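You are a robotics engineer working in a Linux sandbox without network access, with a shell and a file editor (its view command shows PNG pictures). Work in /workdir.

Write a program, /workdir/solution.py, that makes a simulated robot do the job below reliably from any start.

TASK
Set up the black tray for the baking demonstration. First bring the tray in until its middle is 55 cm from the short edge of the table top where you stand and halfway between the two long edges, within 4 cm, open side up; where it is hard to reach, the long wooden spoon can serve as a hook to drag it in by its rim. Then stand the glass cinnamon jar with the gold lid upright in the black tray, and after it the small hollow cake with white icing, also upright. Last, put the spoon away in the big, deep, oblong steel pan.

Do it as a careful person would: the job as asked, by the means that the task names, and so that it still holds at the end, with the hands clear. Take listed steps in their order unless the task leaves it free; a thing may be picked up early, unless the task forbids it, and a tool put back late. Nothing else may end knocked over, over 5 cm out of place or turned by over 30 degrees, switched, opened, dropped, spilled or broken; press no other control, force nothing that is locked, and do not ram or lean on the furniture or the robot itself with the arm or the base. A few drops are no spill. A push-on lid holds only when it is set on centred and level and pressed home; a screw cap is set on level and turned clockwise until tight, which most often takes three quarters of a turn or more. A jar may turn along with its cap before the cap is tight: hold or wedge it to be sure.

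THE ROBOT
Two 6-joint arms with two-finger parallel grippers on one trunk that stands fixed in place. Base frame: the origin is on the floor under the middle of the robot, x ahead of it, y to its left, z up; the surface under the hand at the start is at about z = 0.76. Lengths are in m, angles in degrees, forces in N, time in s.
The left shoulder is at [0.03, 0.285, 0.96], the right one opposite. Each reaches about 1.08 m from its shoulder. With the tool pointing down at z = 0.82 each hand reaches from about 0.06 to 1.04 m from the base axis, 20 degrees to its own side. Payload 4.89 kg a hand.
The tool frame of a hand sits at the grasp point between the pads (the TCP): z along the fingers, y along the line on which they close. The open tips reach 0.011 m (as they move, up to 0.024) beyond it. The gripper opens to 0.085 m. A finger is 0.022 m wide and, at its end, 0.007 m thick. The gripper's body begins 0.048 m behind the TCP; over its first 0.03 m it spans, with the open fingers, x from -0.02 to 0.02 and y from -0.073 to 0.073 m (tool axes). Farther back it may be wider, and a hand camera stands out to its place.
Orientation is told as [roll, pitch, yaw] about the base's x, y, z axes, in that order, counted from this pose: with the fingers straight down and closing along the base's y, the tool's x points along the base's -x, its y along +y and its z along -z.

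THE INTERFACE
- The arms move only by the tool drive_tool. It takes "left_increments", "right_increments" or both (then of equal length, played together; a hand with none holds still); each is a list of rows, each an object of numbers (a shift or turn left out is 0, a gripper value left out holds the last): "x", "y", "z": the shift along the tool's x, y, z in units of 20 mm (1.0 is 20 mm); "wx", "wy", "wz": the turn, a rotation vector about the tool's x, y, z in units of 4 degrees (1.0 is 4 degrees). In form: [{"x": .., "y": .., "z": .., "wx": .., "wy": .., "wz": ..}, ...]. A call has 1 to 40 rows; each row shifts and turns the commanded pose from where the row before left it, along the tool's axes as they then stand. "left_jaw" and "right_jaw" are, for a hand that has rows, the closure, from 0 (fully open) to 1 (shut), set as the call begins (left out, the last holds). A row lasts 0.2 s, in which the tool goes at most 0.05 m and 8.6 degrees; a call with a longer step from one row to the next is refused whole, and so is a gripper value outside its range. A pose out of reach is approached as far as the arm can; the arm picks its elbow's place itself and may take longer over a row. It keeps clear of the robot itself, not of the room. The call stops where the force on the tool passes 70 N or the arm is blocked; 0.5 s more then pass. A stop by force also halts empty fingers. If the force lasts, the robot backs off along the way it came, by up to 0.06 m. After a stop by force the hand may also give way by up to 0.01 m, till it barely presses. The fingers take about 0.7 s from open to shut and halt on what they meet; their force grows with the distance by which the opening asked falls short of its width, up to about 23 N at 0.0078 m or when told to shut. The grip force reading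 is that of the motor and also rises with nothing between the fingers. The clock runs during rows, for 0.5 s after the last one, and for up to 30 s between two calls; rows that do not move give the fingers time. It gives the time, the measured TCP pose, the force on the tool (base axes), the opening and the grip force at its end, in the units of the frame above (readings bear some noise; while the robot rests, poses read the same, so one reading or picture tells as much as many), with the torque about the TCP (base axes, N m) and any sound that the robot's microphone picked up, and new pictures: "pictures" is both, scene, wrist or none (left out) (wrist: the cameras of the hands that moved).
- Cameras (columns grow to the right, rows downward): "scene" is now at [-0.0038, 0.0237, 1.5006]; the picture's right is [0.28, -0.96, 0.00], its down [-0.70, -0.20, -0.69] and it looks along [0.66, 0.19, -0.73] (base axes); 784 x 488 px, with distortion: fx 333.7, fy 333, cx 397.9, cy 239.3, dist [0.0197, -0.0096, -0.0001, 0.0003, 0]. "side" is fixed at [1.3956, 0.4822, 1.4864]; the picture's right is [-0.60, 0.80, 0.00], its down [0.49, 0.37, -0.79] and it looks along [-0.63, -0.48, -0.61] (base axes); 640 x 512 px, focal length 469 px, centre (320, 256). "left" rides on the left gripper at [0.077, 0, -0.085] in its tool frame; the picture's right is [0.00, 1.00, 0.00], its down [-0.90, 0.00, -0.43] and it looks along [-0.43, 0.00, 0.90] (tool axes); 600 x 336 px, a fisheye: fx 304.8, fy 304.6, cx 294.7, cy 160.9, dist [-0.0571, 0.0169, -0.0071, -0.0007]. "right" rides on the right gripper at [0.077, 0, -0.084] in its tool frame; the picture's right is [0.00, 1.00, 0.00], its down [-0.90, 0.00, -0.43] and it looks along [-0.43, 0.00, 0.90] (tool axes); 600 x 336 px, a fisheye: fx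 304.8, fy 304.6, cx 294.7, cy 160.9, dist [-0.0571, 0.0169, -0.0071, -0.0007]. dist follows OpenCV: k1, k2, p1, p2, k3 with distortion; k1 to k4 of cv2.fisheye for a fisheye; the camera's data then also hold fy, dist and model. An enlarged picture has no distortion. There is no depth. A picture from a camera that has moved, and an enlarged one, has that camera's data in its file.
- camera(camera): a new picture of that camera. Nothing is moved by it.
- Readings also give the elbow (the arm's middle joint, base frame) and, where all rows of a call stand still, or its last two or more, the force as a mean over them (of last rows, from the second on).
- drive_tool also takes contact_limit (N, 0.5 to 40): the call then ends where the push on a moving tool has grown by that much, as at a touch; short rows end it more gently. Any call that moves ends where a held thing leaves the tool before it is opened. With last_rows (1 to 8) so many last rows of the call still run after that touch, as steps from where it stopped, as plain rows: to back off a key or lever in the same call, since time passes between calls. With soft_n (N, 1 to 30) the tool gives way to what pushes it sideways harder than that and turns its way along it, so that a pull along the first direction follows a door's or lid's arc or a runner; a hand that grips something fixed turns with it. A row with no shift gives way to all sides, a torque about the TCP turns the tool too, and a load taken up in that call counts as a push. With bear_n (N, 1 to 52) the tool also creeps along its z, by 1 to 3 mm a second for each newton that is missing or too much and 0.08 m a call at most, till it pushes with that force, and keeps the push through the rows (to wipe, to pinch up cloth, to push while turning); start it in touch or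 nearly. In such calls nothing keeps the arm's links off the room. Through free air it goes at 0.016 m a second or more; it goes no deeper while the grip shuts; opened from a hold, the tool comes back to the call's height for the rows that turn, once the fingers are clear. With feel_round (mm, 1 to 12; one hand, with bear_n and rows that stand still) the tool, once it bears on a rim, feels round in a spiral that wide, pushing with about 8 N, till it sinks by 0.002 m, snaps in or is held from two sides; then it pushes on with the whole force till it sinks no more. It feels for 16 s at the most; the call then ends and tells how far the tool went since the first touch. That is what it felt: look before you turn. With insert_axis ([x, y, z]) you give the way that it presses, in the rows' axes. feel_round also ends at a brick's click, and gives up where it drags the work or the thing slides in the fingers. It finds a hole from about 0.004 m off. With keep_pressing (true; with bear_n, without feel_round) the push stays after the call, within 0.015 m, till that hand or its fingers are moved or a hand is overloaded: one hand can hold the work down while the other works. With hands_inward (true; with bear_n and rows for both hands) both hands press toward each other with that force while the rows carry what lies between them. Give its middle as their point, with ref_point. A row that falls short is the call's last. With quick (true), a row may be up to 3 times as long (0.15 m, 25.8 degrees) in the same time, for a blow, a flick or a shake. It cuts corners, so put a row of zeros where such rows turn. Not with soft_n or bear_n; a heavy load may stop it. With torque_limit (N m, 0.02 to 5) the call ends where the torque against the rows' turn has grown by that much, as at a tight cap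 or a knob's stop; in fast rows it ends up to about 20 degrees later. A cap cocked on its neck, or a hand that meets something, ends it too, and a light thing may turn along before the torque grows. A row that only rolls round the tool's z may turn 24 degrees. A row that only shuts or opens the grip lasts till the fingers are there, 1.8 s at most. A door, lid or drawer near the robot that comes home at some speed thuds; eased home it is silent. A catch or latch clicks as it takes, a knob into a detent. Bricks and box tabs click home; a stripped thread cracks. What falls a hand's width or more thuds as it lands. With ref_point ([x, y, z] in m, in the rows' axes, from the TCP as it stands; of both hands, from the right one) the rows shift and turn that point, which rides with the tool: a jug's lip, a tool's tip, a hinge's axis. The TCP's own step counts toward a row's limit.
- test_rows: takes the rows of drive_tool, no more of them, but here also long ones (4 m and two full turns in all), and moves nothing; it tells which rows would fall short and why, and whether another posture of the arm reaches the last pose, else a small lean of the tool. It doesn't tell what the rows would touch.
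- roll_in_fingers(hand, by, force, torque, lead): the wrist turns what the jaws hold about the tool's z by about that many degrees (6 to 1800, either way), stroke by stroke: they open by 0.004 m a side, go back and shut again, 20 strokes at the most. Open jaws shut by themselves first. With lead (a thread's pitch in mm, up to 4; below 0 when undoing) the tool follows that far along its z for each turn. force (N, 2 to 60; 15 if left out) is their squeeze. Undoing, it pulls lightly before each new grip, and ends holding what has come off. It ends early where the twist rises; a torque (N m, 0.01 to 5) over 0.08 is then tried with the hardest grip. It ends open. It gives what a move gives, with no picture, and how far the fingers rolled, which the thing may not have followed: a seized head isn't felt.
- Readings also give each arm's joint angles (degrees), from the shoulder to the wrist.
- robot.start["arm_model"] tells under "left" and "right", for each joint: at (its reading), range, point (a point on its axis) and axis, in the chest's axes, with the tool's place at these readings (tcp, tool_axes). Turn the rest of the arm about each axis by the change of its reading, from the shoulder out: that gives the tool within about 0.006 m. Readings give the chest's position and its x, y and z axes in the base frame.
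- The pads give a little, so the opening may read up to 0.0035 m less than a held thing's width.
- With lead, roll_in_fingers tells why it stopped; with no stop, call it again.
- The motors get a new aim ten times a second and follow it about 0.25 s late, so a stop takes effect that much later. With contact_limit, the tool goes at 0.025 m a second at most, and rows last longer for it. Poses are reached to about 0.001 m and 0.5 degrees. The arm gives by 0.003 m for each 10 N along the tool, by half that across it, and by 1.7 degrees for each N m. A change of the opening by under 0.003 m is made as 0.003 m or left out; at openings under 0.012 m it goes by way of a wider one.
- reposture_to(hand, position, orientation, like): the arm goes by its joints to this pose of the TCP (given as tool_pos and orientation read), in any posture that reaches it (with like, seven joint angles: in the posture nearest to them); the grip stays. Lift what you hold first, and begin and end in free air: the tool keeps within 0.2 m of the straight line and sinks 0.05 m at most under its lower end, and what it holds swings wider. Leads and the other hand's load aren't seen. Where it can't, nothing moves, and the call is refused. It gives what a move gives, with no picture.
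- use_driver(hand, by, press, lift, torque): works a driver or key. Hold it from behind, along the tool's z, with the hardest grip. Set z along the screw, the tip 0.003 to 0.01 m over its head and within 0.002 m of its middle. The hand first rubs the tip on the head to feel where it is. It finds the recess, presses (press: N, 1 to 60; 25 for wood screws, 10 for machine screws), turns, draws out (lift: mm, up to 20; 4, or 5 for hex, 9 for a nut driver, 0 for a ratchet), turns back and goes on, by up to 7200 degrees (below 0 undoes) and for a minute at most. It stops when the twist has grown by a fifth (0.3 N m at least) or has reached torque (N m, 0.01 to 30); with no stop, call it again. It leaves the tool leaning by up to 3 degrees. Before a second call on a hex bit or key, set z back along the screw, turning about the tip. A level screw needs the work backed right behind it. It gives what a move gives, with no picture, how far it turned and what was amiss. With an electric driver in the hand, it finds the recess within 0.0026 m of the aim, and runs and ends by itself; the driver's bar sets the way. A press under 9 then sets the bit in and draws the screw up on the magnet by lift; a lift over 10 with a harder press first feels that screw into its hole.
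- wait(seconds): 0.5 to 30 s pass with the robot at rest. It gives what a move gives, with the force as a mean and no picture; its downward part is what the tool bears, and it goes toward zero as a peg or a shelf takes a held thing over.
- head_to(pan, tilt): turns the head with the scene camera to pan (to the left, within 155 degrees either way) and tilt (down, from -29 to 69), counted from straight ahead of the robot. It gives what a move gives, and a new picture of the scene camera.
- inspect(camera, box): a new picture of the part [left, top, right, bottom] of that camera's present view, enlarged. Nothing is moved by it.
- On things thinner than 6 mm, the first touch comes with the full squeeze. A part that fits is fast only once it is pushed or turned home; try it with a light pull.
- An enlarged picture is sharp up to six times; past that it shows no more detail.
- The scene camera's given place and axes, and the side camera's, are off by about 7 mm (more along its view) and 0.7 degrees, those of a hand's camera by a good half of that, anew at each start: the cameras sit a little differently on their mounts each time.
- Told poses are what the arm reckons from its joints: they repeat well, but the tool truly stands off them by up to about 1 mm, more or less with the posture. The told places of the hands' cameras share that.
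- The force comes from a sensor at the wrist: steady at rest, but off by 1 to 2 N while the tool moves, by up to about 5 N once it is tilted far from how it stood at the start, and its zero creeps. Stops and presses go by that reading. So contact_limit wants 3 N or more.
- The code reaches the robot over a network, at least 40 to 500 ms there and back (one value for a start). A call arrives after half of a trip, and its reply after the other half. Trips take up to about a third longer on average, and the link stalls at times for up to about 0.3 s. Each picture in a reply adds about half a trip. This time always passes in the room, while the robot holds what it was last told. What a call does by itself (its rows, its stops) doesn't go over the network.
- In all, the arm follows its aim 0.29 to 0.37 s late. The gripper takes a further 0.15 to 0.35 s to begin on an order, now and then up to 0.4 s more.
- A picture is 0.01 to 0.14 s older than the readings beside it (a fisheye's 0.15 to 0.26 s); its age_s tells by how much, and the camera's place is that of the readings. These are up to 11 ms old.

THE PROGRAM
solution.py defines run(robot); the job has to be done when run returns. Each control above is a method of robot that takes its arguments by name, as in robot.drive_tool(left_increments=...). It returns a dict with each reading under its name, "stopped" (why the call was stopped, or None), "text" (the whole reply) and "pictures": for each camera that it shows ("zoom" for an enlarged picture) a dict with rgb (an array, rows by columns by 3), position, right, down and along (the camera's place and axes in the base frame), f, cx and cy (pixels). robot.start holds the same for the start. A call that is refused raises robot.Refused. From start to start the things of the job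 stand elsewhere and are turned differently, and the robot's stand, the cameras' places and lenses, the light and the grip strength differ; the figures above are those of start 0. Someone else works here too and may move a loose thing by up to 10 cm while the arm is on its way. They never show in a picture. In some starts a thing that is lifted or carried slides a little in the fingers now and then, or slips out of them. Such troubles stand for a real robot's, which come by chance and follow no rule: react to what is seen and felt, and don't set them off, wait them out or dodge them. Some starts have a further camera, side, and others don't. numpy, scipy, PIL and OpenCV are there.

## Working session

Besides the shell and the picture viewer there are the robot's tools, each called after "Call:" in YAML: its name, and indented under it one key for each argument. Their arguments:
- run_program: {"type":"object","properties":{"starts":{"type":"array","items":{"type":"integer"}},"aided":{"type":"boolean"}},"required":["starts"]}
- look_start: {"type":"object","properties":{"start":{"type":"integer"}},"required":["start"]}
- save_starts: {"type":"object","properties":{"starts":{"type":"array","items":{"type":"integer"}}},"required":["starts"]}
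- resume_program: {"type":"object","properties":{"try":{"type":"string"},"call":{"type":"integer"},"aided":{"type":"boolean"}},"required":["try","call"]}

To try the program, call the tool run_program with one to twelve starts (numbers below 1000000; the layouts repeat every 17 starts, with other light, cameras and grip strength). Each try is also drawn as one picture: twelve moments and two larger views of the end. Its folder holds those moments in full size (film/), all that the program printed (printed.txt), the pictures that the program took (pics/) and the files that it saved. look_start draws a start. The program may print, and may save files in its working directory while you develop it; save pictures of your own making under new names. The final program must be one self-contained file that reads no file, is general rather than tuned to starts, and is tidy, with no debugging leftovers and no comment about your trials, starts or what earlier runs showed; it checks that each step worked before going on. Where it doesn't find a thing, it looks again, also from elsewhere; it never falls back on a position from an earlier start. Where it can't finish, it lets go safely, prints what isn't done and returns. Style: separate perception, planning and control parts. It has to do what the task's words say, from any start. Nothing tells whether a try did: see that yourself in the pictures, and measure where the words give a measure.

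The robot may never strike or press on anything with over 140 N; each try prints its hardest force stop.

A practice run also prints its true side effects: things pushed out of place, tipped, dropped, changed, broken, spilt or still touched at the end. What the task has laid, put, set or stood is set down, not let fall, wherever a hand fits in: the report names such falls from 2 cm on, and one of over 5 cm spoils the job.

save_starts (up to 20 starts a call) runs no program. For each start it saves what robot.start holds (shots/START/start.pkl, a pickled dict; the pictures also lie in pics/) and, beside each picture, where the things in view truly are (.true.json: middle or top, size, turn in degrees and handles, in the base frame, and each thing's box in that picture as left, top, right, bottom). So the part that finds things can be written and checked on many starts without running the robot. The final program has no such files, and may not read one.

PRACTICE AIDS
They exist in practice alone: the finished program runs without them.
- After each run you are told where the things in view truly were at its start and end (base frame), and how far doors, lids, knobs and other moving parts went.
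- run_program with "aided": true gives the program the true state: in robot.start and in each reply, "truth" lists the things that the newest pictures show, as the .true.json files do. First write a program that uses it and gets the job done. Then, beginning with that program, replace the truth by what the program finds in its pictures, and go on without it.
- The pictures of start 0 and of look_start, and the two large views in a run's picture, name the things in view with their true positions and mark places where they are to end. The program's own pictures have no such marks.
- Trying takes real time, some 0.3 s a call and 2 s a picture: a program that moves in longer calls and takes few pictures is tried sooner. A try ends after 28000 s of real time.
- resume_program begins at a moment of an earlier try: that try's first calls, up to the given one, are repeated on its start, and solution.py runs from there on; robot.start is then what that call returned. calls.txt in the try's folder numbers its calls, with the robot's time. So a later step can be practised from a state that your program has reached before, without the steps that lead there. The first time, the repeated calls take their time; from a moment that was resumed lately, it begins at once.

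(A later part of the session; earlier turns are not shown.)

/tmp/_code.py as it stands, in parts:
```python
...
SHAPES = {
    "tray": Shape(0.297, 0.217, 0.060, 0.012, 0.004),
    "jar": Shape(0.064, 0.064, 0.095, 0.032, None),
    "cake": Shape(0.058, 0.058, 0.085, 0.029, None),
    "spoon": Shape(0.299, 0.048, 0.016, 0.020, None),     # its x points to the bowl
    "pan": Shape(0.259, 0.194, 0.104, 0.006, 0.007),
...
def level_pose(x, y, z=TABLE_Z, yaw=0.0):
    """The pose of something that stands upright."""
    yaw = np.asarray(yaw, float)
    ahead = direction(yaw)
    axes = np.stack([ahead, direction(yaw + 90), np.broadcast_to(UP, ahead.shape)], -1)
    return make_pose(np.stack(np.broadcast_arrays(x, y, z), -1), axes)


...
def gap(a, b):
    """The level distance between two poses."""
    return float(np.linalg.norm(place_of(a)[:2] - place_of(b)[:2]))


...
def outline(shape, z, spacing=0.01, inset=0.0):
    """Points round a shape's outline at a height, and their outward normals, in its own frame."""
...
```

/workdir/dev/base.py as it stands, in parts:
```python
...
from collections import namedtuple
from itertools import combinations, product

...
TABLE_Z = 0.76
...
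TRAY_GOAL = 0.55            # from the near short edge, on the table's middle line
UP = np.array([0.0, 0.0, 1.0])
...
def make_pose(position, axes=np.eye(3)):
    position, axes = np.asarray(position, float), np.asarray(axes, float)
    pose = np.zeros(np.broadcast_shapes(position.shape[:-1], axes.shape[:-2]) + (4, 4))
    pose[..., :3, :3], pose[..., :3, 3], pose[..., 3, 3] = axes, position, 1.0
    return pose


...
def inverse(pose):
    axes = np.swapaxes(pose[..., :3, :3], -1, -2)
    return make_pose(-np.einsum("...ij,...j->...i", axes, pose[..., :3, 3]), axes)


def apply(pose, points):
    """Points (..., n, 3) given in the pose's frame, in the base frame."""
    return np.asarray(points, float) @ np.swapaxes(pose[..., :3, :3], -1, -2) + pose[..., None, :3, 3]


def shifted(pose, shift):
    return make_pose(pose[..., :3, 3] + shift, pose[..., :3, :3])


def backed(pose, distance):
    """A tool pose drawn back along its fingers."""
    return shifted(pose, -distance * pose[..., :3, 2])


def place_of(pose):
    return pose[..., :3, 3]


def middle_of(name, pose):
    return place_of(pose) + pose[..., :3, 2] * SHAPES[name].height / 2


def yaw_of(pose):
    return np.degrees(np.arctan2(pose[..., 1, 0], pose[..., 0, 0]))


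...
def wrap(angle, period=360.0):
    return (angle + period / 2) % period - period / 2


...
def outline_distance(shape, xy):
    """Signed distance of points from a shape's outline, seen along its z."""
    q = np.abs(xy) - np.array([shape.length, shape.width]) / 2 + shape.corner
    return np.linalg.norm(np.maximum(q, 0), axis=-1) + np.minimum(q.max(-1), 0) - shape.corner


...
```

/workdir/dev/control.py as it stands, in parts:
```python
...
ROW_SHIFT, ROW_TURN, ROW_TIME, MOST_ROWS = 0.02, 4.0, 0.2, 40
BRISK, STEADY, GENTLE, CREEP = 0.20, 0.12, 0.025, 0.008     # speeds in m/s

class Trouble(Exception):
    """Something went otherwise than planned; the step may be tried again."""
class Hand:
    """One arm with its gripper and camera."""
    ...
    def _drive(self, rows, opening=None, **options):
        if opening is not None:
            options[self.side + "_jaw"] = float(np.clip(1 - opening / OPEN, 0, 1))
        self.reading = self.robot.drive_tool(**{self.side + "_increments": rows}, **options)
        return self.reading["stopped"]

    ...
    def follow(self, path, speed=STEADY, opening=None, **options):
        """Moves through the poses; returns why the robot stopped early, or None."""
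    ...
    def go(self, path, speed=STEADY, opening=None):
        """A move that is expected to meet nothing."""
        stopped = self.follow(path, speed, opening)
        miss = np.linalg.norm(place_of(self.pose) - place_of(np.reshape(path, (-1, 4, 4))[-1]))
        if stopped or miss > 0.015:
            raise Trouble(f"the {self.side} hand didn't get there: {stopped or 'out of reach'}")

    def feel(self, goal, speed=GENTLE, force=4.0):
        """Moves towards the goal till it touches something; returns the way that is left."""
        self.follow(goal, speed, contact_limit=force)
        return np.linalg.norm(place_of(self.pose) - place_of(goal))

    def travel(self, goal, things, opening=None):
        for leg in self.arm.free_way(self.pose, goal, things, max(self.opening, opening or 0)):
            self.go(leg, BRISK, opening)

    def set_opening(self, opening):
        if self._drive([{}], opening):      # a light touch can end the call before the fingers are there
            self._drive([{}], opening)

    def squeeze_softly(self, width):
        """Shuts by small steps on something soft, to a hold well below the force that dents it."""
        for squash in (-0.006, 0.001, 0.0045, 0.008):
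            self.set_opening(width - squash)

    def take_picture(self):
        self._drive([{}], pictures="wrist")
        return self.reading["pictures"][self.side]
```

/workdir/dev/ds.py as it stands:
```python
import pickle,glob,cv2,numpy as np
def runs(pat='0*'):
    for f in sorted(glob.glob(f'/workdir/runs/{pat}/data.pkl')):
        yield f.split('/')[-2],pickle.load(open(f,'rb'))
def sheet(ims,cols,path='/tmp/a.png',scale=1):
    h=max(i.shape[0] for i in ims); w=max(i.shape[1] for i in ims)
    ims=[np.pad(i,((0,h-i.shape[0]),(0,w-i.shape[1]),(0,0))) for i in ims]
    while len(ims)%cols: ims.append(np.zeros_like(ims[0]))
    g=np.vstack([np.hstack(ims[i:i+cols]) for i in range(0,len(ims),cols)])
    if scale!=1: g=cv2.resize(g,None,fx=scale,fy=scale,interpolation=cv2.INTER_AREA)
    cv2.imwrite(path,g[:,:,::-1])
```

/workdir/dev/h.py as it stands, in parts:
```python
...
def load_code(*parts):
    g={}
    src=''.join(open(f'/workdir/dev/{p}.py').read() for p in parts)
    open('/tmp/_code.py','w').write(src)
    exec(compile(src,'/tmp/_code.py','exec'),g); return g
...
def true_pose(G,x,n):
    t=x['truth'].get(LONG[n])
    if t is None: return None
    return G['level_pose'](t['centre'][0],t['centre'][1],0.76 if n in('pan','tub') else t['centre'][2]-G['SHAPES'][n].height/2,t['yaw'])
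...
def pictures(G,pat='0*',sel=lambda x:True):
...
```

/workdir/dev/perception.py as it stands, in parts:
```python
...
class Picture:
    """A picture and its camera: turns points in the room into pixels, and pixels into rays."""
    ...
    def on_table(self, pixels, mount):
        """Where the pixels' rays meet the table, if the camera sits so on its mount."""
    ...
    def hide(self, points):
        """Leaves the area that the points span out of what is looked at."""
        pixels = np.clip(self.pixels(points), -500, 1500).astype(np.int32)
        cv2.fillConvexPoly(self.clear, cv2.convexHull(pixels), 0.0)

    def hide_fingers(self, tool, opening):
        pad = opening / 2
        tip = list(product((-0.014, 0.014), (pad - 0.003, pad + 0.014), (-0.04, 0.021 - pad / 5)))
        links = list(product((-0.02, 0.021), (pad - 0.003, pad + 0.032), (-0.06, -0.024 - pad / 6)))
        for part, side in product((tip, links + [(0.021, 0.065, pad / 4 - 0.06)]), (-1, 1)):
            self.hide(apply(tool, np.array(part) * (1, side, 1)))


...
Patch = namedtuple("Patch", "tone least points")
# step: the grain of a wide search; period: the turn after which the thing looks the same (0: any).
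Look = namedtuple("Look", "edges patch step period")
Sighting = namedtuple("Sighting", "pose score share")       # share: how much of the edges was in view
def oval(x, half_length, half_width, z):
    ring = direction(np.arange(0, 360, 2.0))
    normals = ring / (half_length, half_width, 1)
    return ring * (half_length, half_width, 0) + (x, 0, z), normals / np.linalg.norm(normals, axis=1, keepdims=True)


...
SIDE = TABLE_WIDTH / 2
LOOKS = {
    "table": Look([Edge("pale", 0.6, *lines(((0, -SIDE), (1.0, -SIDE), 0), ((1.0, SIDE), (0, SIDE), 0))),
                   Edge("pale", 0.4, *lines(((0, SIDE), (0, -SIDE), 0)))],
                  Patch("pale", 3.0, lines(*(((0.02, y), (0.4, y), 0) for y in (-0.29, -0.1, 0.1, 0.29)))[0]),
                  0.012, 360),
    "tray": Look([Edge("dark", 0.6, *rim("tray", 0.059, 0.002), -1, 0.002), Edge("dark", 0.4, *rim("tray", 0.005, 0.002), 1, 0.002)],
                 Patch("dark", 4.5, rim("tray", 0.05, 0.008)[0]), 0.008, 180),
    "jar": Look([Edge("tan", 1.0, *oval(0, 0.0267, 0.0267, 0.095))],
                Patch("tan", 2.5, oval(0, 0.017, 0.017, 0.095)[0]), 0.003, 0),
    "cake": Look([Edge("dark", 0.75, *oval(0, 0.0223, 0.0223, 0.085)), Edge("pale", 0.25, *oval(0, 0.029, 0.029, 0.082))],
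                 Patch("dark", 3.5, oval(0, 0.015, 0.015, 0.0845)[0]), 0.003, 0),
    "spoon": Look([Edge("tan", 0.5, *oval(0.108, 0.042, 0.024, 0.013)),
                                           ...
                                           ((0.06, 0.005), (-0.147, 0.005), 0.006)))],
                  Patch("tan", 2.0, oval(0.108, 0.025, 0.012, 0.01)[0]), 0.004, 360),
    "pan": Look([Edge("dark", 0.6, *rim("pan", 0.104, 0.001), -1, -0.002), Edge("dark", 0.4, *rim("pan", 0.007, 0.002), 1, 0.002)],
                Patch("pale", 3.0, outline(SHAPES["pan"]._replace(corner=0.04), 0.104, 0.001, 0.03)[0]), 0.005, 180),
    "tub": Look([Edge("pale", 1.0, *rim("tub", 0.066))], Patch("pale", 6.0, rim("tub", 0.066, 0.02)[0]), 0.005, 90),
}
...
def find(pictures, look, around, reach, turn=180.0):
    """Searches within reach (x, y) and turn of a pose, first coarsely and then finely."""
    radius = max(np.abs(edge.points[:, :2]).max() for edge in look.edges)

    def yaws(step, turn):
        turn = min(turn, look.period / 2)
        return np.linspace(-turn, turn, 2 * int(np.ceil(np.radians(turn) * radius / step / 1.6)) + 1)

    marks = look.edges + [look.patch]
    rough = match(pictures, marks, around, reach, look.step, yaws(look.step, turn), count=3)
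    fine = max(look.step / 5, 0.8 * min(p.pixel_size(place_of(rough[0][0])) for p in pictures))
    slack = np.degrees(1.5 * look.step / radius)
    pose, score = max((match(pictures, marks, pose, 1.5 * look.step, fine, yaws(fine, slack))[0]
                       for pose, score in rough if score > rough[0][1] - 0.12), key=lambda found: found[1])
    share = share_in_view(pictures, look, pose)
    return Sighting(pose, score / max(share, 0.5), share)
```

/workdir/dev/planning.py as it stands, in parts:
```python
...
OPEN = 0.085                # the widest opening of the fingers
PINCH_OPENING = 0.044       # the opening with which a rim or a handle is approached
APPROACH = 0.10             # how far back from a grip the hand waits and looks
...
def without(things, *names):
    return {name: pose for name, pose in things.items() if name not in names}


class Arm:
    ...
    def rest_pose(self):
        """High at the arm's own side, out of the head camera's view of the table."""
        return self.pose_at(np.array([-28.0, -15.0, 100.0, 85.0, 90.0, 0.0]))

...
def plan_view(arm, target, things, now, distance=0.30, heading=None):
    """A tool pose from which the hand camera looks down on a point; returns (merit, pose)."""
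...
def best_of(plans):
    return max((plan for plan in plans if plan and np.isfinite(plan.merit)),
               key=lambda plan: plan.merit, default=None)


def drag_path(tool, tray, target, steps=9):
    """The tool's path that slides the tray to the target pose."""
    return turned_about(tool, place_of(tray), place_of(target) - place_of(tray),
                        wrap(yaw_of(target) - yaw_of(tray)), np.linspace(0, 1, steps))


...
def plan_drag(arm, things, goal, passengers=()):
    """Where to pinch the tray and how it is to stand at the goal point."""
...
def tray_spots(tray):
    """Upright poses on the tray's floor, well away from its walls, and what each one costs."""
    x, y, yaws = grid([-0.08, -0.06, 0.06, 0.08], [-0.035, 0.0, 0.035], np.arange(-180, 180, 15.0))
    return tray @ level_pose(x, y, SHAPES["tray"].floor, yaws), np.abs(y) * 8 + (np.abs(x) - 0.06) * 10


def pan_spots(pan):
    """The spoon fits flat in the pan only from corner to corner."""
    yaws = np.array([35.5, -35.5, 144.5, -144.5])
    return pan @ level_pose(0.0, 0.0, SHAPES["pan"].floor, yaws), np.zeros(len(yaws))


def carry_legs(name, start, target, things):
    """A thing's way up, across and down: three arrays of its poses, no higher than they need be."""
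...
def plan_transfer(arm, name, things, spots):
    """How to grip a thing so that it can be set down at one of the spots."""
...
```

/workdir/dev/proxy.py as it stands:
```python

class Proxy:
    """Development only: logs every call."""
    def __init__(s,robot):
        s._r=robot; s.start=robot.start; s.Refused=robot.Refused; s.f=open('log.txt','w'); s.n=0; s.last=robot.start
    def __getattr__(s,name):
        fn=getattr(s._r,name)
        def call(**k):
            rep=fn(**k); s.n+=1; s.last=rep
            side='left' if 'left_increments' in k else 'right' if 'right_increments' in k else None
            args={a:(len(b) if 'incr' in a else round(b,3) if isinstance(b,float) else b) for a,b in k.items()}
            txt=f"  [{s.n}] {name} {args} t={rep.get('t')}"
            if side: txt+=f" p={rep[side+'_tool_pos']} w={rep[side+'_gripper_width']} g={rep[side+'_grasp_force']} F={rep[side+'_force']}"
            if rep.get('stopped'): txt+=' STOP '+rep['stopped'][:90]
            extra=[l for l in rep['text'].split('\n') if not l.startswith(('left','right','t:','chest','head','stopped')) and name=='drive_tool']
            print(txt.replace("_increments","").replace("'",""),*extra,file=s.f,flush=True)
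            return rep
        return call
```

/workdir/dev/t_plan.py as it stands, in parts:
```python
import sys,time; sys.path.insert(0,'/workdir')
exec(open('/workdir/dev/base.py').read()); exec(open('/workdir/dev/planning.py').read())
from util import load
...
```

```bash
cd /workdir && python - <<'E'
s=open('dev/perception.py').read()
s=s.replace('''Patch("pale", 3.0, outline(SHAPES["pan"]._replace(corner=0.04), 0.104, 0.001, 0.03)[0])''','''Patch("pale", 5.5, oval(0, 0.08, 0.05, 0.007)[0])''')
s=s.replace('score / max(share, 0.5), share)','score / max(share, 0.15), share)')
open('dev/perception.py','w').write(s)
E
cat > /tmp/t8.py <<'E'
import sys; sys.path.insert(0,'/workdir/dev')
from h import *
G=load_code('base','perception','planning'); globals().update(G)
from collections import defaultdict
R=defaultdict(list);Tr=defaultdict(list)
for n,d,x,P in pictures(G,sys.argv[1],sel=lambda x:x['cam']!='scene' and (x['tag'].startswith('view') or x['tag']=='survey')):
    aim=P.on_table(P.centre[None],np.eye(4))[0]
    for k in SHAPES:
        T=true_pose(G,x,k)
        r=find([P],LOOKS[k],level_pose(*aim),0.2)
        if r.share>0.65: (Tr if gap(T,r.pose)<0.025 else R)[k].append((round(r.score,2),n,round(r.share,2),round(gap(T,r.pose),3)))
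for k in SHAPES: print(k,'true',len(Tr[k]),sorted(Tr[k])[:4],'\n   false',sorted(R[k])[::-1][:5])
E
time python /tmp/t8.py '0*'; python /tmp/t4.py | cut -d'|' -f1,6
```

```text
tray true 28 [(np.float64(0.34), 'start33:42', np.float64(0.68), 0.008), (np.float64(0.67), 'start24:8', np.float64(0.81), 0.003), (np.float64(0.69), 'start1:13', np.float64(0.92), 0.002), (np.float64(0.69), 'start24:44', np.float64(0.92), 0.003)] 
   false [(np.float64(0.3), 'start33:32', np.float64(0.93), 0.42), (np.float64(0.3), 'start1:32', np.float64(0.89), 0.419), (np.float64(0.25), 'start25:32', np.float64(0.92), 0.419), (np.float64(0.16), 'start31:32', np.float64(0.72), 0.578), (np.float64(0.15), 'start3:30', np.float64(0.71), 0.639)]
jar true 13 [(np.float64(0.57), 'start27:44', np.float64(1.0), 0.001), (np.float64(0.59), 'start31:44', np.float64(1.0), 0.001), (np.float64(0.61), 'start24:33', np.float64(1.0), 0.004), (np.float64(0.63), 'start27:33', np.float64(0.77), 0.005)] 
   false [(np.float64(0.29), 'start31:3', np.float64(1.0), 0.327), (np.float64(0.29), 'start24:32', np.float64(0.71), 0.522), (np.float64(0.28), 'start31:32', np.float64(1.0), 0.203), (np.float64(0.28), 'start27:13', np.float64(1.0), 0.311), (np.float64(0.27), 'start5:32', np.float64(1.0), 0.193)]
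cake true 10 [(np.float64(0.66), 'start5:44', np.float64(1.0), 0.001), (np.float64(0.7), 'start3:30', np.float64(1.0), 0.002), (np.float64(0.72), 'start29:44', np.float64(1.0), 0.002), (np.float64(0.74), 'start24:44', np.float64(1.0), 0.003)] 
   false [(np.float64(0.35), 'start3:8', np.float64(1.0), 0.308), (np.float64(0.32), 'start3:13', np.float64(1.0), 0.515), (np.float64(0.32), 'start33:32', np.float64(1.0), 0.323), (np.float64(0.32), 'start31:32', np.float64(1.0), 0.387), (np.float64(0.32), 'start29:13', np.float64(1.0), 0.533)]
spoon true 65 [(np.float64(0.3), 'start25:13', np.float64(0.75), 0.025), (np.float64(0.56), 'start24:33', np.float64(0.91), 0.001), (np.float64(0.56), 'start25:4', np.float64(0.9), 0.001), (np.float64(0.57), 'start24:6', np.float64(1.0), 0.002)] 
   false [(np.float64(0.37), 'start27:13', np.float64(0.67), 0.217), (np.float64(0.32), 'start29:32', np.float64(0.93), 0.217), (np.float64(0.29), 'start31:32', np.float64(1.0), 0.218), (np.float64(0.29), 'start31:13', np.float64(1.0), 0.216), (np.float64(0.28), 'start5:32', np.float64(1.0), 0.217)]
pan true 14 [(np.float64(0.3), 'start24:6', np.float64(0.9), 0.002), (np.float64(0.3), 'start29:6', np.float64(0.93), 0.019), (np.float64(0.32), 'start5:3', np.float64(0.9), 0.023), (np.float64(0.36), 'start25:3', np.float64(0.89), 0.003)] 
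   false [(np.float64(0.37), 'start29:13', np.float64(0.93), 0.415), (np.float64(0.34), 'start24:5', np.float64(0.77), 0.067), (np.float64(0.33), 'start27:8', np.float64(0.93), 0.613), (np.float64(0.3), 'start3:6', np.float64(1.0), 0.028), (np.float64(0.3), 'start29:8', np.float64(0.9), 0.523)]
tub true 12 [(np.float64(0.57), 'start29:33', np.float64(1.0), 0.002), (np.float64(0.64), 'start31:33', np.float64(0.74), 0.001), (np.float64(0.68), 'start1:33', np.float64(0.98), 0.001), (np.float64(0.68), 'start31:6', np.float64(1.0), 0.001)] 
   false [(np.float64(0.47), 'start3:5', np.float64(0.77), 0.327), (np.float64(0.45), 'start5:5', np.float64(0.8), 0.327), (np.float64(0.44), 'start31:7', np.float64(0.71), 0.337), (np.float64(0.44), 'start24:5', np.float64(0.78), 0.327), (np.float64(0.44), 'start1:5', np.float64(0.79), 0.326)]
start1:0 table -2 10 0.1 s0.57 | pan 9 -0 s0.50 
start3:0 table 0 3 -0.1 s0.71 | pan 3 -0 s0.59 
start5:0 table -9 7 0.5 s0.56 | pan 5 1 s0.50 
start24:0 table -15 3 0.2 s0.64 | pan 7 0 s0.50 
start25:0 table -18 -8 0.2 s0.48 | pan 15 0 s0.47 
start27:0 table -1 14 -0.1 s0.53 | pan 6 -0 s0.51 
start29:0 table -2 -3 0.6 s0.75 | pan 6 1 s0.26 
start31:0 table -11 -5 0.5 s0.69 | pan 9 1 s0.38 
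start33:0 table -11 5 -0.2 s0.53 | pan 9 -0 s0.49 
real	3m11.427s
user	3m11.006s
sys	0m0.332s
```

```bash
cd /workdir && python - <<'E'
s=open('dev/perception.py').read()
s=s.replace('''# step: the grain of a wide search; period: the turn after which the thing looks the same (0: any).
Look = namedtuple("Look", "edges patch step period")''','''# step: the grain of a wide search; period: the turn after which the thing looks the same (0: any);
# sure: the score from which a match counts.
Look = namedtuple("Look", "edges patch step period sure")''')
for a,b in (('0.012, 360)','0.012, 360, 0.35)'),('0.008, 180)','0.008, 180, 0.40)'),('0.095)[0]), 0.003, 0)','0.095)[0]), 0.003, 0, 0.47)'),('0.0845)[0]), 0.003, 0)','0.085)[0]), 0.003, 0, 0.43)'),('0.004, 360)','0.004, 360, 0.44)'),('0.005, 180)','0.005, 180, 0.36)'),('0.005, 90)','0.005, 90, 0.50)')):
    assert a in s,a; s=s.replace(a,b)
s=s.replace('''    def hide_fingers(self''','''    def hide_thing(self, name, pose):
        shape = SHAPES[name]
        self.hide(apply(pose, np.vstack([outline(shape, z, inset=-0.004)[0] for z in (-0.004, shape.height + 0.004)])))

    def hide_fingers(self''')
open('dev/perception.py','w').write(s)
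E
cat > dev/job.py <<'E'


# ======================================================================================
# The job
# ======================================================================================

VIEW_DISTANCES = {"tray": 0.37, "pan": 0.34, "spoon": 0.31, "tub": 0.33, "jar": 0.28, "cake": 0.28}
HOMES = {"jar": "tray", "cake": "tray", "spoon": "pan"}
TRAY_TOLERANCE = 0.018
TRIES = 6


class Scene:
    """Knows where the table and the things are, and moves head and hands to see them."""

    def __init__(self, robot):
        self.robot = robot
        self.hands = [Hand(robot, side) for side in ("left", "right")]
        self.mounts = {hand.side: np.eye(4) for hand in self.hands}
        self.table, self.overview, self.things = None, None, {}

    def on_table(self, along, across=0.0):
        return self.table @ level_pose(along, across, 0.0)

    def park(self, but=None):
        for hand in self.hands:
            if hand is not but and gap(hand.pose, hand.arm.rest_pose()) > 0.01:
                hand.travel(hand.arm.rest_pose(), self.things, OPEN)

    def head_picture(self, pan=0.0):
        self.park()
        return Picture(self.robot.head_to(pan=pan, tilt=50.0)["pictures"]["scene"])

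    def hand_picture(self, hand):
        picture = Picture(hand.take_picture(), self.mounts[hand.side])
        picture.hide_fingers(hand.pose, hand.opening)
        return picture

    def view(self, target, distance, hands, heading=None):
        """A picture of a point, by whichever of the hands sees it best; None if it is beyond them."""
        merit, pose, hand = max(((*plan_view(hand.arm, target, self.things, hand.pose, distance, heading), hand)
                                 for hand in hands), key=lambda view: view[0])
        if not np.isfinite(merit):
            return None
        self.park(but=hand)
        hand.travel(pose, self.things, OPEN)
        return self.hand_picture(hand)

    def find_table(self):
        """The table from the head camera: its pose lies in the middle of the near edge, x along it."""
        for pan in (0.0, 35.0, -35.0):
            self.overview, self.pan = self.head_picture(pan), pan
            seen = find([self.overview], LOOKS["table"], level_pose(0.35, 0.0), (0.3, 0.5), 80)
            if seen.score > LOOKS["table"].sure and seen.share > 0.8:
                self.table = seen.pose
                return
        raise Trouble("the table wasn't found")

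    def survey(self):
        """Each hand looks at the table from three sides, to learn how its camera sits and where the edges are."""
        pictures = []
        for hand in self.hands:
            views = [self.view(place_of(self.on_table(along, across)), distance, [hand], yaw_of(self.table) + turn)
                     for along, across, distance, turn in ((0.22, 0.14, 0.37, -75), (0.37, 0.0, 0.47, 0),
                                                           (0.27, -0.04, 0.33, 75))]
            views = [picture for picture in views if picture]
            self.mounts[hand.side] = find_mount(views, self.table)
            for picture in views:
                picture.pose = picture.told_pose @ self.mounts[hand.side]
            pictures += views
        seen = find(pictures, LOOKS["table"], self.table, 0.05, 3)
        if seen.score < LOOKS["table"].sure:
            raise Trouble("the table's edges weren't found")
        self.table = seen.pose

    def settled(self, name, pose):
        """The pose at the height of whatever is under it."""
        under = [holder for holder in ("tray", "pan") if name in HOMES and self.holds(holder, place_of(pose))]
        return level_pose(*place_of(pose)[:2], TABLE_Z + sum(SHAPES[holder].floor for holder in under), yaw_of(pose))

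    def holds(self, holder, points):
        if holder not in self.things:
            return False
        local = apply(inverse(self.things[holder]), np.reshape(points, (-1, 3)))
        return bool((outline_distance(SHAPES[holder], local[:, :2]) < 0).all())

    def guesses(self, name):
        """Places to look for a thing, the likeliest first."""
        def from_head():
            return find([self.overview], LOOKS[name], self.on_table(0.55), (0.55, SIDE)).pose

        yield self.things[name] if name in self.things else from_head()
        self.overview = self.head_picture(self.pan)
        yield from_head()
        for along, across in product((0.15, 0.42, 0.69, 0.96), (-0.16, 0.16)):
            yield self.on_table(along, across)

    def locate(self, name, effort=None):
        """Finds a thing with a hand camera, from right above it as far as the arms allow."""
        for guess in islice(self.guesses(name), effort):
            for _ in range(3):
                guess = self.settled(name, guess)
                picture = self.view(middle_of(name, guess), VIEW_DISTANCES[name], self.hands)
                seen = picture and find([picture], LOOKS[name], guess, 0.17)
                if not seen or seen.score < 0.8 * LOOKS[name].sure or seen.share < 0.4:
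                    break
                if gap(seen.pose, guess) < 0.05 and seen.score > LOOKS[name].sure:
                    self.things[name] = self.settled(name, seen.pose)
                    return self.things[name]
                guess = seen.pose
        raise Trouble(f"the {name} wasn't found")

    def confirm(self, name, picture):
        """Whether a picture shows the thing where it was; its pose is then brought up to date."""
        known, look = self.things[name], LOOKS[name]
        seen = find([picture], look, known, 0.12, 15)
        if gap(seen.pose, known) > 0.012:
            seen = find([picture], look, known, 0.0, 0)
            if seen.score < look.sure or seen.share < 0.15 or gap(seen.pose, known) > 0.012:
                return False
        elif seen.score < 0.6 * look.sure:
            return False
        self.things[name] = seen.pose
        return True


class Job:
    def __init__(self, robot):
        self.scene = Scene(robot)
        self.things, self.hands = self.scene.things, self.scene.hands

    def get_ready(self):
        self.scene.find_table()
        self.scene.survey()
        with suppress(Trouble):
            self.scene.locate("tub", effort=1)      # it only matters as something to keep clear of
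        for name in ("pan", "spoon", "jar", "cake"):
            self.scene.locate(name)

    def choose(self, what, plan_for):
        """The better of the two hands' plans, and that hand; the other one is put out of the way."""
        plan = best_of(plan_for(hand.arm) for hand in self.hands)
        if plan is None:
            raise Trouble(f"neither hand can {what}")
        hand = next(hand for hand in self.hands if hand.side == plan.side)
        self.scene.park(but=hand)
        return plan, hand

    def reach(self, hand, name, grip, opening):
        """Brings the open fingers round a thing, looking twice on the way whether it is still there."""
        offset = place_of(grip) - place_of(self.things[name])
        hand.travel(backed(grip, APPROACH), self.things, opening)
        try:
            for distance in (0.055, 0.0):
                if not self.scene.confirm(name, self.scene.hand_picture(hand)):
                    raise Trouble(f"the {name} isn't where it was")
                grip = make_pose(place_of(self.things[name]) + offset, grip[:3, :3])
                if distance:
                    hand.go(backed(grip, distance))
            if hand.feel(grip, force=5.0) > 0.005:
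                raise Trouble(f"the fingers touched something on their way to the {name}")
        except Trouble:
            hand.follow(backed(grip, APPROACH))
            raise

    def let_go(self, hand, opening, distance):
        hand.set_opening(opening)
        hand.follow([shifted(hand.pose, 0.015 * UP), backed(shifted(hand.pose, 0.015 * UP), distance)])

    # ---- the tray ----

    def tray_is_in(self):
        return gap(self.scene.locate("tray"), self.scene.on_table(TRAY_GOAL)) < TRAY_TOLERANCE

    def bring_tray_in(self):
        goal = place_of(self.scene.on_table(TRAY_GOAL))
        riders = [name for name in HOMES if self.scene.holds("tray", place_of(self.things[name]))]
        plan, hand = self.choose("draw the tray in", lambda arm: plan_drag(arm, self.things, goal, riders))
        tray = self.things["tray"]
        self.reach(hand, "tray", plan.grip, PINCH_OPENING)
        try:
            hand.set_opening(0.0)
            if not 0.001 < hand.opening < 0.012:
                raise Trouble("the fingers didn't get hold of the tray's rim")
            path, start = drag_path(hand.pose, tray, plan.target), hand.pose
            hand.follow(np.concatenate([shifted(path, 0.003 * UP), path[-1:]]), DRAG)
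            for name in riders + ["tray"]:
                self.things[name] = self.scene.settled(name, hand.pose @ inverse(start) @ self.things[name])
        finally:
            self.let_go(hand, PINCH_OPENING, 0.06)

    # ---- jar, cake and spoon ----

    def is_home(self, name):
        pose = self.scene.locate(name)
        return self.scene.holds(HOMES[name], place_of(pose))

    def spots(self, name):
        return pan_spots(self.things["pan"]) if name == "spoon" else tray_spots(self.things["tray"])

    def put_home(self, name):
        plan, hand = self.choose(f"put the {name} in the {HOMES[name]}",
                                 lambda arm: plan_transfer(arm, name, self.things, self.spots(name)))
        opening = PINCH_OPENING if name == "spoon" else OPEN
        self.reach(hand, name, plan.grip, opening)
        origin = self.things[name]
        load = Load(hand, name, origin)
        try:
            load.grasp()
            spot = self.carry_over(load, plan.target)
            load.set_down(spot)
        except Trouble:
            if load.is_held():
                with suppress(Trouble):
                    load.carry(origin, self.things)
                    load.set_down(origin)
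            raise
        finally:
            self.things[name] = self.scene.settled(name, load.pose)
            self.let_go(hand, opening if name != "spoon" else 0.03, 0.085 if name != "spoon" else 0.13)

    def carry_over(self, load, spot):
        """Carries the load to above its spot, and looks whether its home is still there; returns the spot."""
        home = HOMES[load.name]
        in_home = inverse(self.things[home]) @ spot
        load.carry(spot, self.things)
        picture = self.scene.hand_picture(load.hand)
        if load.name == "spoon":
            load.note_slide(picture)
        picture.hide_thing(load.name, load.pose)
        if not self.scene.confirm(home, picture):
            raise Trouble(f"the {home} isn't where it was")
        return self.things[home] @ in_home

    # ---- the whole ----

    def steps(self):
        """What is to be done, in order: its words, the check and the deed."""
        return [("bring the tray in", self.tray_is_in, self.bring_tray_in)] + [
            (f"put the {name} in the {home}", partial(self.is_home, name), partial(self.put_home, name))
            for name, home in HOMES.items()]

    def see_to(self, words, is_done, do):
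        """Does a step until a look shows it done; returns whether anything had to be done."""
        for tries in range(TRIES + 1):
            try:
                if is_done():
                    return tries > 0
                if tries < TRIES:
                    do()
            except Trouble as trouble:
                print(f"While trying to {words}: {trouble}.")
        raise Trouble(f"it took too many tries to {words}")

    def carry_out(self):
        self.left_to_do = [words for words, _, _ in self.steps()]
        self.get_ready()
        for _ in range(3):
            worked = False
            for i, step in enumerate(self.steps()):
                self.left_to_do = [words for words, _, _ in self.steps()[i:]]
                worked |= self.see_to(*step)
            self.left_to_do = []
            if not worked:
                break


def run(robot):
    job = Job(robot)
    try:
        job.carry_out()
        print("The tray is in, jar and cake stand in it, and the spoon lies in the pan.")
    except (Trouble, robot.Refused) as trouble:
        print(f"Giving up: {trouble}. Not done: {'; '.join(job.left_to_do)}.")
    with suppress(Trouble, robot.Refused):
        job.scene.park()
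E
python - <<'E'
s=open('/workdir/dev/control.py').read()
s=s.replace('BRISK, STEADY, GENTLE, CREEP = 0.20, 0.12, 0.025, 0.008 ','BRISK, STEADY, DRAG, GENTLE, CREEP = 0.20, 0.12, 0.06, 0.025, 0.008 ')
s=s.replace('''    def take_picture(self):''','''    def pause(self, rows):
        self._drive([{}] * rows)

    def take_picture(self):''')
s+='''

class Load:
    """A jar, cake or spoon in a hand."""

    GRIP_WIDTHS = {"jar": (0.052, 0.07), "cake": (0.045, 0.06), "spoon": (0.005, 0.018)}

    def __init__(self, hand, name, pose):
        self.hand, self.name = hand, name
        self.held = inverse(hand.pose) @ pose
        self.held[1, 3] = 0.0           # the fingers bring it to their middle

    @property
    def pose(self):
        return self.hand.pose @ self.held

    def is_held(self):
        def seems_so():
            least, most = self.GRIP_WIDTHS[self.name]
            return least < self.hand.opening < most and self.hand.squeeze > 0.8

        for _ in range(2):              # a light grip may waver for a moment
            if not seems_so():
                self.hand.pause(5)
        return seems_so()

    def grasp(self):
        if self.name == "cake":
            self.hand.squeeze_softly(SHAPES["cake"].width)
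        else:
            self.hand.set_opening(0.0)
        if not self.is_held():
            raise Trouble(f"the fingers didn't get hold of the {self.name}")

    def _move(self, poses, speed=STEADY, **options):
        """Takes the thing through the poses, or till it touches something if a contact_limit is given."""
        path = np.reshape(poses, (-1, 4, 4)) @ inverse(self.held)
        for _ in range(4):
            stopped = self.hand.follow(path, speed, **options)
            if not self.is_held():
                raise Trouble(f"the {self.name} slipped out of the fingers")
            if not stopped or (options and "left the tool" not in stopped):
                return
            if "left the tool" not in stopped:
                break
            nearest = np.argmin(np.linalg.norm(place_of(path) - place_of(self.hand.pose), axis=1))
            path = path[min(nearest + 1, len(path) - 1):]
        raise Trouble(f"the {self.name} couldn't be carried on: {stopped}")

    def carry(self, target, things):
        """Lifts the thing and brings it over the target."""
        up, across, _ = carry_legs(self.name, self.pose, target, without(things, self.name))
        self._move(up[1:])
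        self._move(across[1:])

    def note_slide(self, picture):
        """Measures how far the spoon has slid along its handle."""
        seen = find([picture], LOOKS[self.name], self.pose, (0.03, 0.002), 2)
        if seen.score > LOOKS[self.name].sure:
            self.held = self.held @ level_pose((inverse(self.pose) @ seen.pose)[0, 3], 0.0, 0.0)

    def set_down(self, spot):
        """Lowers the thing until it is felt to stand."""
        self._move(shifted(spot, (self.pose[2, 3] - spot[2, 3]) * UP), DRAG)
        self._move(shifted(spot, 0.015 * UP), GENTLE, contact_limit=4.0)
        if self.pose[2, 3] - spot[2, 3] > 0.04:
            raise Trouble(f"something is in the way of the {self.name}")
        self._move(shifted(spot, -0.003 * UP), CREEP, contact_limit=3.0)
'''
open('/workdir/dev/control.py','w').write(s)
s=open('/workdir/dev/base.py').read()
s=s.replace('from itertools import combinations, product','from contextlib import suppress\nfrom functools import partial\nfrom itertools import combinations, islice, product')
open('/workdir/dev/base.py','w').write(s)
E
cat > dev/trace.py <<'E'


# ---- development only ----
import builtins, functools, pickle, time
np.set_printoptions(suppress=True,precision=4,linewidth=200)
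_NAMES={'black tray':'tray','sealed cinnamon jar':'jar','mini iced cake':'cake','wooden spoon':'spoon','deep steel pan':'pan','lidded tub':'tub'}
_run,_find,_mount=run,find,find_mount
def run(robot):
    robot=Proxy(robot); log=functools.partial(builtins.print,file=robot.f,flush=True)
    def both(*a): builtins.print(*a); log('PRINT',*a)
    def truth():
        return {_NAMES[t['name']]:t for t in robot.truth.values() if t['name'] in _NAMES}
    def find(pictures,look,around,reach,turn=180.0):
        t=time.process_time(); r=_find(pictures,look,around,reach,turn); name=[k for k,v in LOOKS.items() if v is look][0]
        T=truth().get(name); e=''
        if T: e=f" err {1000*(r.pose[0,3]-T['centre'][0]):.0f},{1000*(r.pose[1,3]-T['centre'][1]):.0f} yaw {wrap(yaw_of(r.pose)-T['yaw'],look.period or 1):.0f}"
        log(f"FIND {name} pic{robot.pics} reach {reach} at {place_of(r.pose)} yaw {yaw_of(r.pose):.1f} moved {1000*gap(r.pose,around):.0f} score {r.score:.2f} share {r.share:.2f}{e} cpu {time.process_time()-t:.1f}")
        return r
    def find_mount(p,t):
        M=_mount(p,t); log('MOUNT',M[:3,3]*1000,Rotation.from_matrix(M[:3,:3]).as_rotvec(degrees=True)); return M
    globals().update(print=both,find=find,find_mount=find_mount)
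    _run(robot)
E
python - <<'E'
s=open('/workdir/dev/proxy.py').read()
s=s.replace("s.last=robot.start\n","s.last=robot.start; s.pics=0; s.truth={t['name']:t for t in robot.start.get('truth') or []}\n",1)
s=s.replace("            side='left'","""            s.pics+=len(rep.get('pictures') or {})
            for t in rep.get('truth') or []:
                o=s.truth.get(t['name']); s.truth[t['name']]=t
                if o and 'centre' in t and np.linalg.norm(np.subtract(o['centre'],t['centre']))>0.003: print('      truth',t['name'],o['centre'],'->',t['centre'],'yaw',o['yaw'],t['yaw'],'tilt',t['tilt'],file=s.f)
            side='left'""",1)
open('/workdir/dev/proxy.py','w').write(s)
E
cat > build.sh <<'E'
#!/bin/bash
cd /workdir/dev
if [ "$1" = final ]; then cat base.py perception.py planning.py control.py job.py > ../solution.py
else cat base.py perception.py planning.py control.py job.py proxy.py ${1:-trace}.py > ../solution.py; fi
python -c "import ast;ast.parse(open('/workdir/solution.py').read())" && wc -l ../solution.py
E
chmod +x build.sh && ./build.sh && python -m pyflakes solution.py 2>&1 | head
```

```text
1254 ../solution.py
python3.13: No module named pyflakes
```

Call:
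run_program:
  starts: [40,41,42]
  aided: true

```text
start 40: the program crashed; ended at 2 s after 1 calls; force stops 0; side effects: none; picture: runs/009_start40/film.png
truly, at the start (base frame, m): black tray middle [0.881, 0.202, 0.791], turned -10.0 degrees; skirted table top top [1.145, 0.1, 0.76], turned 180.0 degrees; sealed cinnamon jar middle [0.587, -0.143, 0.807], turned 135.0 degrees; mini iced cake middle [0.814, -0.194, 0.803], turned 89.0 degrees; wooden spoon middle [0.578, 0.25, 0.768], turned -90.0 degrees; deep steel pan middle [0.4, -0.03, 0.814], turned -90.0 degrees; lidded tub lid middle [0.485, 0.35, 0.824], turned -175.0 degrees; lidded tub middle [0.485, 0.35, 0.793], turned -175.0 degrees; steel tray middle [0.4, -0.03, 0.78], turned -90.0 degrees
truly, at the end (base frame, m): black tray middle [0.881, 0.202, 0.791], turned -10.0 degrees; skirted table top top [1.145, 0.1, 0.76], turned 180.0 degrees; sealed cinnamon jar middle [0.587, -0.143, 0.807], turned 135.0 degrees; mini iced cake middle [0.814, -0.194, 0.803], turned 89.0 degrees; wooden spoon middle [0.578, 0.25, 0.768], turned -90.0 degrees; deep steel pan middle [0.4, -0.03, 0.814], turned -90.0 degrees; lidded tub lid middle [0.485, 0.35, 0.824], turned -175.0 degrees; lidded tub middle [0.485, 0.35, 0.793], turned -175.0 degrees; steel tray middle [0.4, -0.03, 0.78], turned -90.0 degrees
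Traceback (most recent call last):
  File "solution.py", line 1254, in run
    _run(robot)
    ~~~~^^^^^^^
  File "solution.py", line 1205, in run
    job.carry_out()
    ~~~~~~~~~~~~~^^
  File "solution.py", line 1191, in carry_out
    self.get_ready()
    ~~~~~~~~~~~~~~^^
  File "solution.py", line 1067, in get_ready
    self.scene.find_table()
    ~~~~~~~~~~~~~~~~~~~~~^^
  File "solution.py", line 986, in find_table
    self.overview, self.pan = self.head_picture(pan), pan
                              ~~~~~~~~~~~~~~~~~^^^^^
  File "solution.py", line 965, in head_picture
    self.park()
    ~~~~~~~~~^^
  File "solution.py", line 962, in park
    hand.travel(hand.arm.rest_pose(), self.things, OPEN)
    ~~~~~~~~~~~^^^^^^^^^^^^^^^^^^^^^^^^^^^^^^^^^^^^^^^^^
  File "solution.py", line 849, in travel
    self.go(leg, BRISK, opening)
    ~~~~~~~^^^^^^^^^^^^^^^^^^^^^
  File "solution.py", line 837, in go
    stopped = self.follow(path, speed, opening)
  File "solution.py", line 830, in follow
    stopped = self._drive(rows[first:first + MOST_ROWS], opening, **options)
  File "solution.py", line 805, in _drive
    self.reading = self.robot.drive_tool(**{self.side + "_increments": rows}, **options)
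                   ~~~~~~~~~~~~~~~~~~~~~^^^^^^^^^^^^^^^^^^^^^^^^^^^^^^^^^^^^^^^^^^^^^^^^
  File "solution.py", line 1230, in call
    print(txt.replace("_increments","").replace("'",""),*extra,file=s.f,flush=True)
    ~~~~~^^^^^^^^^^^^^^^^^^^^^^^^^^^^^^^^^^^^^^^^^^^^^^^^^^^^^^^^^^^^^^^^^^^^^^^^^^
TypeError: run.<locals>.both() got an unexpected keyword argument 'file'

start 41: the program crashed; ended at 2 s after 1 calls; force stops 0; side effects: none; picture: runs/009_start41/film.png
truly, at the start (base frame, m): black tray middle [1.086, 0.218, 0.791], turned 44.0 degrees; skirted table top top [1.145, 0.2, 0.76], turned 180.0 degrees; sealed cinnamon jar middle [0.645, -0.086, 0.807], turned 43.0 degrees; mini iced cake middle [1.023, -0.079, 0.802], turned -40.0 degrees; wooden spoon middle [0.578, 0.35, 0.768], turned -90.0 degrees; deep steel pan middle [0.4, 0.07, 0.814], turned -90.0 degrees; lidded tub lid middle [0.485, 0.45, 0.824], turned -175.0 degrees; lidded tub middle [0.485, 0.45, 0.793], turned -175.0 degrees; steel tray middle [0.4, 0.07, 0.78], turned -90.0 degrees
truly, at the end (base frame, m): black tray middle [1.086, 0.218, 0.791], turned 44.0 degrees; skirted table top top [1.145, 0.2, 0.76], turned 180.0 degrees; sealed cinnamon jar middle [0.645, -0.086, 0.807], turned 43.0 degrees; mini iced cake middle [1.023, -0.079, 0.802], turned -40.0 degrees; wooden spoon middle [0.578, 0.35, 0.768], turned -90.0 degrees; deep steel pan middle [0.4, 0.07, 0.814], turned -90.0 degrees; lidded tub lid middle [0.485, 0.45, 0.824], turned -175.0 degrees; lidded tub middle [0.485, 0.45, 0.793], turned -175.0 degrees; steel tray middle [0.4, 0.07, 0.78], turned -90.0 degrees
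Traceback (most recent call last):
  File "solution.py", line 1254, in run
    _run(robot)
    ~~~~^^^^^^^
  File "solution.py", line 1205, in run
    job.carry_out()
    ~~~~~~~~~~~~~^^
  File "solution.py", line 1191, in carry_out
    self.get_ready()
    ~~~~~~~~~~~~~~^^
  File "solution.py", line 1067, in get_ready
    self.scene.find_table()
    ~~~~~~~~~~~~~~~~~~~~~^^
  File "solution.py", line 986, in find_table
    self.overview, self.pan = self.head_picture(pan), pan
                              ~~~~~~~~~~~~~~~~~^^^^^
  File "solution.py", line 965, in head_picture
    self.park()
    ~~~~~~~~~^^
  File "solution.py", line 962, in park
    hand.travel(hand.arm.rest_pose(), self.things, OPEN)
    ~~~~~~~~~~~^^^^^^^^^^^^^^^^^^^^^^^^^^^^^^^^^^^^^^^^^
  File "solution.py", line 849, in travel
    self.go(leg, BRISK, opening)
    ~~~~~~~^^^^^^^^^^^^^^^^^^^^^
  File "solution.py", line 837, in go
    stopped = self.follow(path, speed, opening)
  File "solution.py", line 830, in follow
    stopped = self._drive(rows[first:first + MOST_ROWS], opening, **options)
  File "solution.py", line 805, in _drive
    self.reading = self.robot.drive_tool(**{self.side + "_increments": rows}, **options)
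                   ~~~~~~~~~~~~~~~~~~~~~^^^^^^^^^^^^^^^^^^^^^^^^^^^^^^^^^^^^^^^^^^^^^^^^
  File "solution.py", line 1230, in call
    print(txt.replace("_increments","").replace("'",""),*extra,file=s.f,flush=True)
    ~~~~~^^^^^^^^^^^^^^^^^^^^^^^^^^^^^^^^^^^^^^^^^^^^^^^^^^^^^^^^^^^^^^^^^^^^^^^^^^
TypeError: run.<locals>.both() got an unexpected keyword argument 'file'

start 42: the program crashed; ended at 3 s after 1 calls; force stops 0; side effects: none; picture: runs/009_start42/film.png
truly, at the start (base frame, m): black tray middle [1.013, -0.03, 0.791], turned -109.0 degrees; skirted table top top [1.145, -0.1, 0.76], turned -180.0 degrees; sealed cinnamon jar middle [0.66, -0.344, 0.807], turned -95.0 degrees; mini iced cake middle [1.015, -0.373, 0.802], turned -29.0 degrees; wooden spoon middle [0.578, 0.05, 0.768], turned -90.0 degrees; deep steel pan middle [0.4, -0.23, 0.814], turned -90.0 degrees; lidded tub lid middle [0.485, 0.15, 0.824], turned -175.0 degrees; lidded tub middle [0.485, 0.15, 0.793], turned -175.0 degrees; steel tray middle [0.4, -0.23, 0.78], turned -90.0 degrees
truly, at the end (base frame, m): black tray middle [1.013, -0.03, 0.791], turned -109.0 degrees; skirted table top top [1.145, -0.1, 0.76], turned -180.0 degrees; sealed cinnamon jar middle [0.66, -0.344, 0.807], turned -95.0 degrees; mini iced cake middle [1.015, -0.373, 0.802], turned -29.0 degrees; wooden spoon middle [0.578, 0.05, 0.768], turned -90.0 degrees; deep steel pan middle [0.4, -0.23, 0.814], turned -90.0 degrees; steel tray middle [0.4, -0.23, 0.78], turned -90.0 degrees
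Traceback (most recent call last):
  File "solution.py", line 1254, in run
    _run(robot)
    ~~~~^^^^^^^
  File "solution.py", line 1205, in run
    job.carry_out()
    ~~~~~~~~~~~~~^^
  File "solution.py", line 1191, in carry_out
    self.get_ready()
    ~~~~~~~~~~~~~~^^
  File "solution.py", line 1067, in get_ready
    self.scene.find_table()
    ~~~~~~~~~~~~~~~~~~~~~^^
  File "solution.py", line 986, in find_table
    self.overview, self.pan = self.head_picture(pan), pan
                              ~~~~~~~~~~~~~~~~~^^^^^
  File "solution.py", line 965, in head_picture
    self.park()
    ~~~~~~~~~^^
  File "solution.py", line 962, in park
    hand.travel(hand.arm.rest_pose(), self.things, OPEN)
    ~~~~~~~~~~~^^^^^^^^^^^^^^^^^^^^^^^^^^^^^^^^^^^^^^^^^
  File "solution.py", line 849, in travel
    self.go(leg, BRISK, opening)
    ~~~~~~~^^^^^^^^^^^^^^^^^^^^^
  File "solution.py", line 837, in go
    stopped = self.follow(path, speed, opening)
  File "solution.py", line 830, in follow
    stopped = self._drive(rows[first:first + MOST_ROWS], opening, **options)
  File "solution.py", line 805, in _drive
    self.reading = self.robot.drive_tool(**{self.side + "_increments": rows}, **options)
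                   ~~~~~~~~~~~~~~~~~~~~~^^^^^^^^^^^^^^^^^^^^^^^^^^^^^^^^^^^^^^^^^^^^^^^^
  File "solution.py", line 1230, in call
    print(txt.replace("_increments","").replace("'",""),*extra,file=s.f,flush=True)
    ~~~~~^^^^^^^^^^^^^^^^^^^^^^^^^^^^^^^^^^^^^^^^^^^^^^^^^^^^^^^^^^^^^^^^^^^^^^^^^^
TypeError: run.<locals>.both() got an unexpected keyword argument 'file'
```

```bash
cd /workdir && sed -i "s/    def both(\*a): builtins.print(\*a); log('PRINT',\*a)/    def both(*a,**k):\n        builtins.print(*a,**k)\n        if not k: log('PRINT',*a)/" dev/trace.py && ./build.sh && rm -rf runs/009*
```

```text
1256 ../solution.py
```

Call:
run_program:
  starts: [40,41]
  aided: true

```text
start 40: the program ran to its end; ended at 90 s after 42 calls; force stops 0; side effects: none; picture: runs/010_start40/film.png
truly, at the start (base frame, m): black tray middle [0.881, 0.202, 0.791], turned -10.0 degrees; skirted table top top [1.145, 0.1, 0.76], turned 180.0 degrees; sealed cinnamon jar middle [0.587, -0.143, 0.807], turned 135.0 degrees; mini iced cake middle [0.814, -0.194, 0.803], turned 89.0 degrees; wooden spoon middle [0.578, 0.25, 0.768], turned -90.0 degrees; deep steel pan middle [0.4, -0.03, 0.814], turned -90.0 degrees; lidded tub lid middle [0.485, 0.35, 0.824], turned -175.0 degrees; lidded tub middle [0.485, 0.35, 0.793], turned -175.0 degrees; steel tray middle [0.4, -0.03, 0.78], turned -90.0 degrees
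truly, at the end (base frame, m): black tray middle [0.881, 0.202, 0.791], turned -10.0 degrees; skirted table top top [1.145, 0.1, 0.76], turned 180.0 degrees; sealed cinnamon jar middle [0.587, -0.143, 0.807], turned 135.0 degrees; mini iced cake middle [0.814, -0.194, 0.803], turned 89.0 degrees; wooden spoon middle [0.578, 0.25, 0.768], turned -90.0 degrees; deep steel pan middle [0.4, -0.03, 0.814], turned -90.0 degrees; lidded tub lid middle [0.485, 0.35, 0.824], turned -175.0 degrees; lidded tub middle [0.485, 0.35, 0.793], turned -175.0 degrees
While trying to bring the tray in: neither hand can draw the tray in.
While trying to bring the tray in: neither hand can draw the tray in.
While trying to bring the tray in: neither hand can draw the tray in.
While trying to bring the tray in: neither hand can draw the tray in.
While trying to bring the tray in: neither hand can draw the tray in.
While trying to bring the tray in: neither hand can draw the tray in.
Giving up: it took too many tries to bring the tray in. Not done: bring the tray in; put the jar in the tray; put the cake in the tray; put the spoon in the pan.

start 41: the program ran to its end; ended at 271 s after 110 calls; force stops 0; side effects: none; picture: runs/010_start41/film.png
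truly, at the start (base frame, m): black tray middle [1.086, 0.218, 0.791], turned 44.0 degrees; skirted table top top [1.145, 0.2, 0.76], turned 180.0 degrees; sealed cinnamon jar middle [0.645, -0.086, 0.807], turned 43.0 degrees; mini iced cake middle [1.023, -0.079, 0.802], turned -40.0 degrees; wooden spoon middle [0.578, 0.35, 0.768], turned -90.0 degrees; deep steel pan middle [0.4, 0.07, 0.814], turned -90.0 degrees; lidded tub lid middle [0.485, 0.45, 0.824], turned -175.0 degrees; lidded tub middle [0.485, 0.45, 0.793], turned -175.0 degrees; steel tray middle [0.4, 0.07, 0.78], turned -90.0 degrees
truly, at the end (base frame, m): black tray middle [0.737, 0.204, 0.791], turned 73.0 degrees; skirted table top top [1.145, 0.2, 0.76], turned 180.0 degrees; sealed cinnamon jar middle [0.716, 0.149, 0.813], turned 70.0 degrees; mini iced cake middle [0.757, 0.284, 0.808], turned 6.0 degrees; wooden spoon middle [0.401, 0.073, 0.776], turned -125.0 degrees; deep steel pan middle [0.4, 0.07, 0.814], turned -90.0 degrees; lidded tub lid middle [0.485, 0.45, 0.824], turned -175.0 degrees; lidded tub middle [0.485, 0.45, 0.793], turned -175.0 degrees
The tray is in, jar and cake stand in it, and the spoon lies in the pan.
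```

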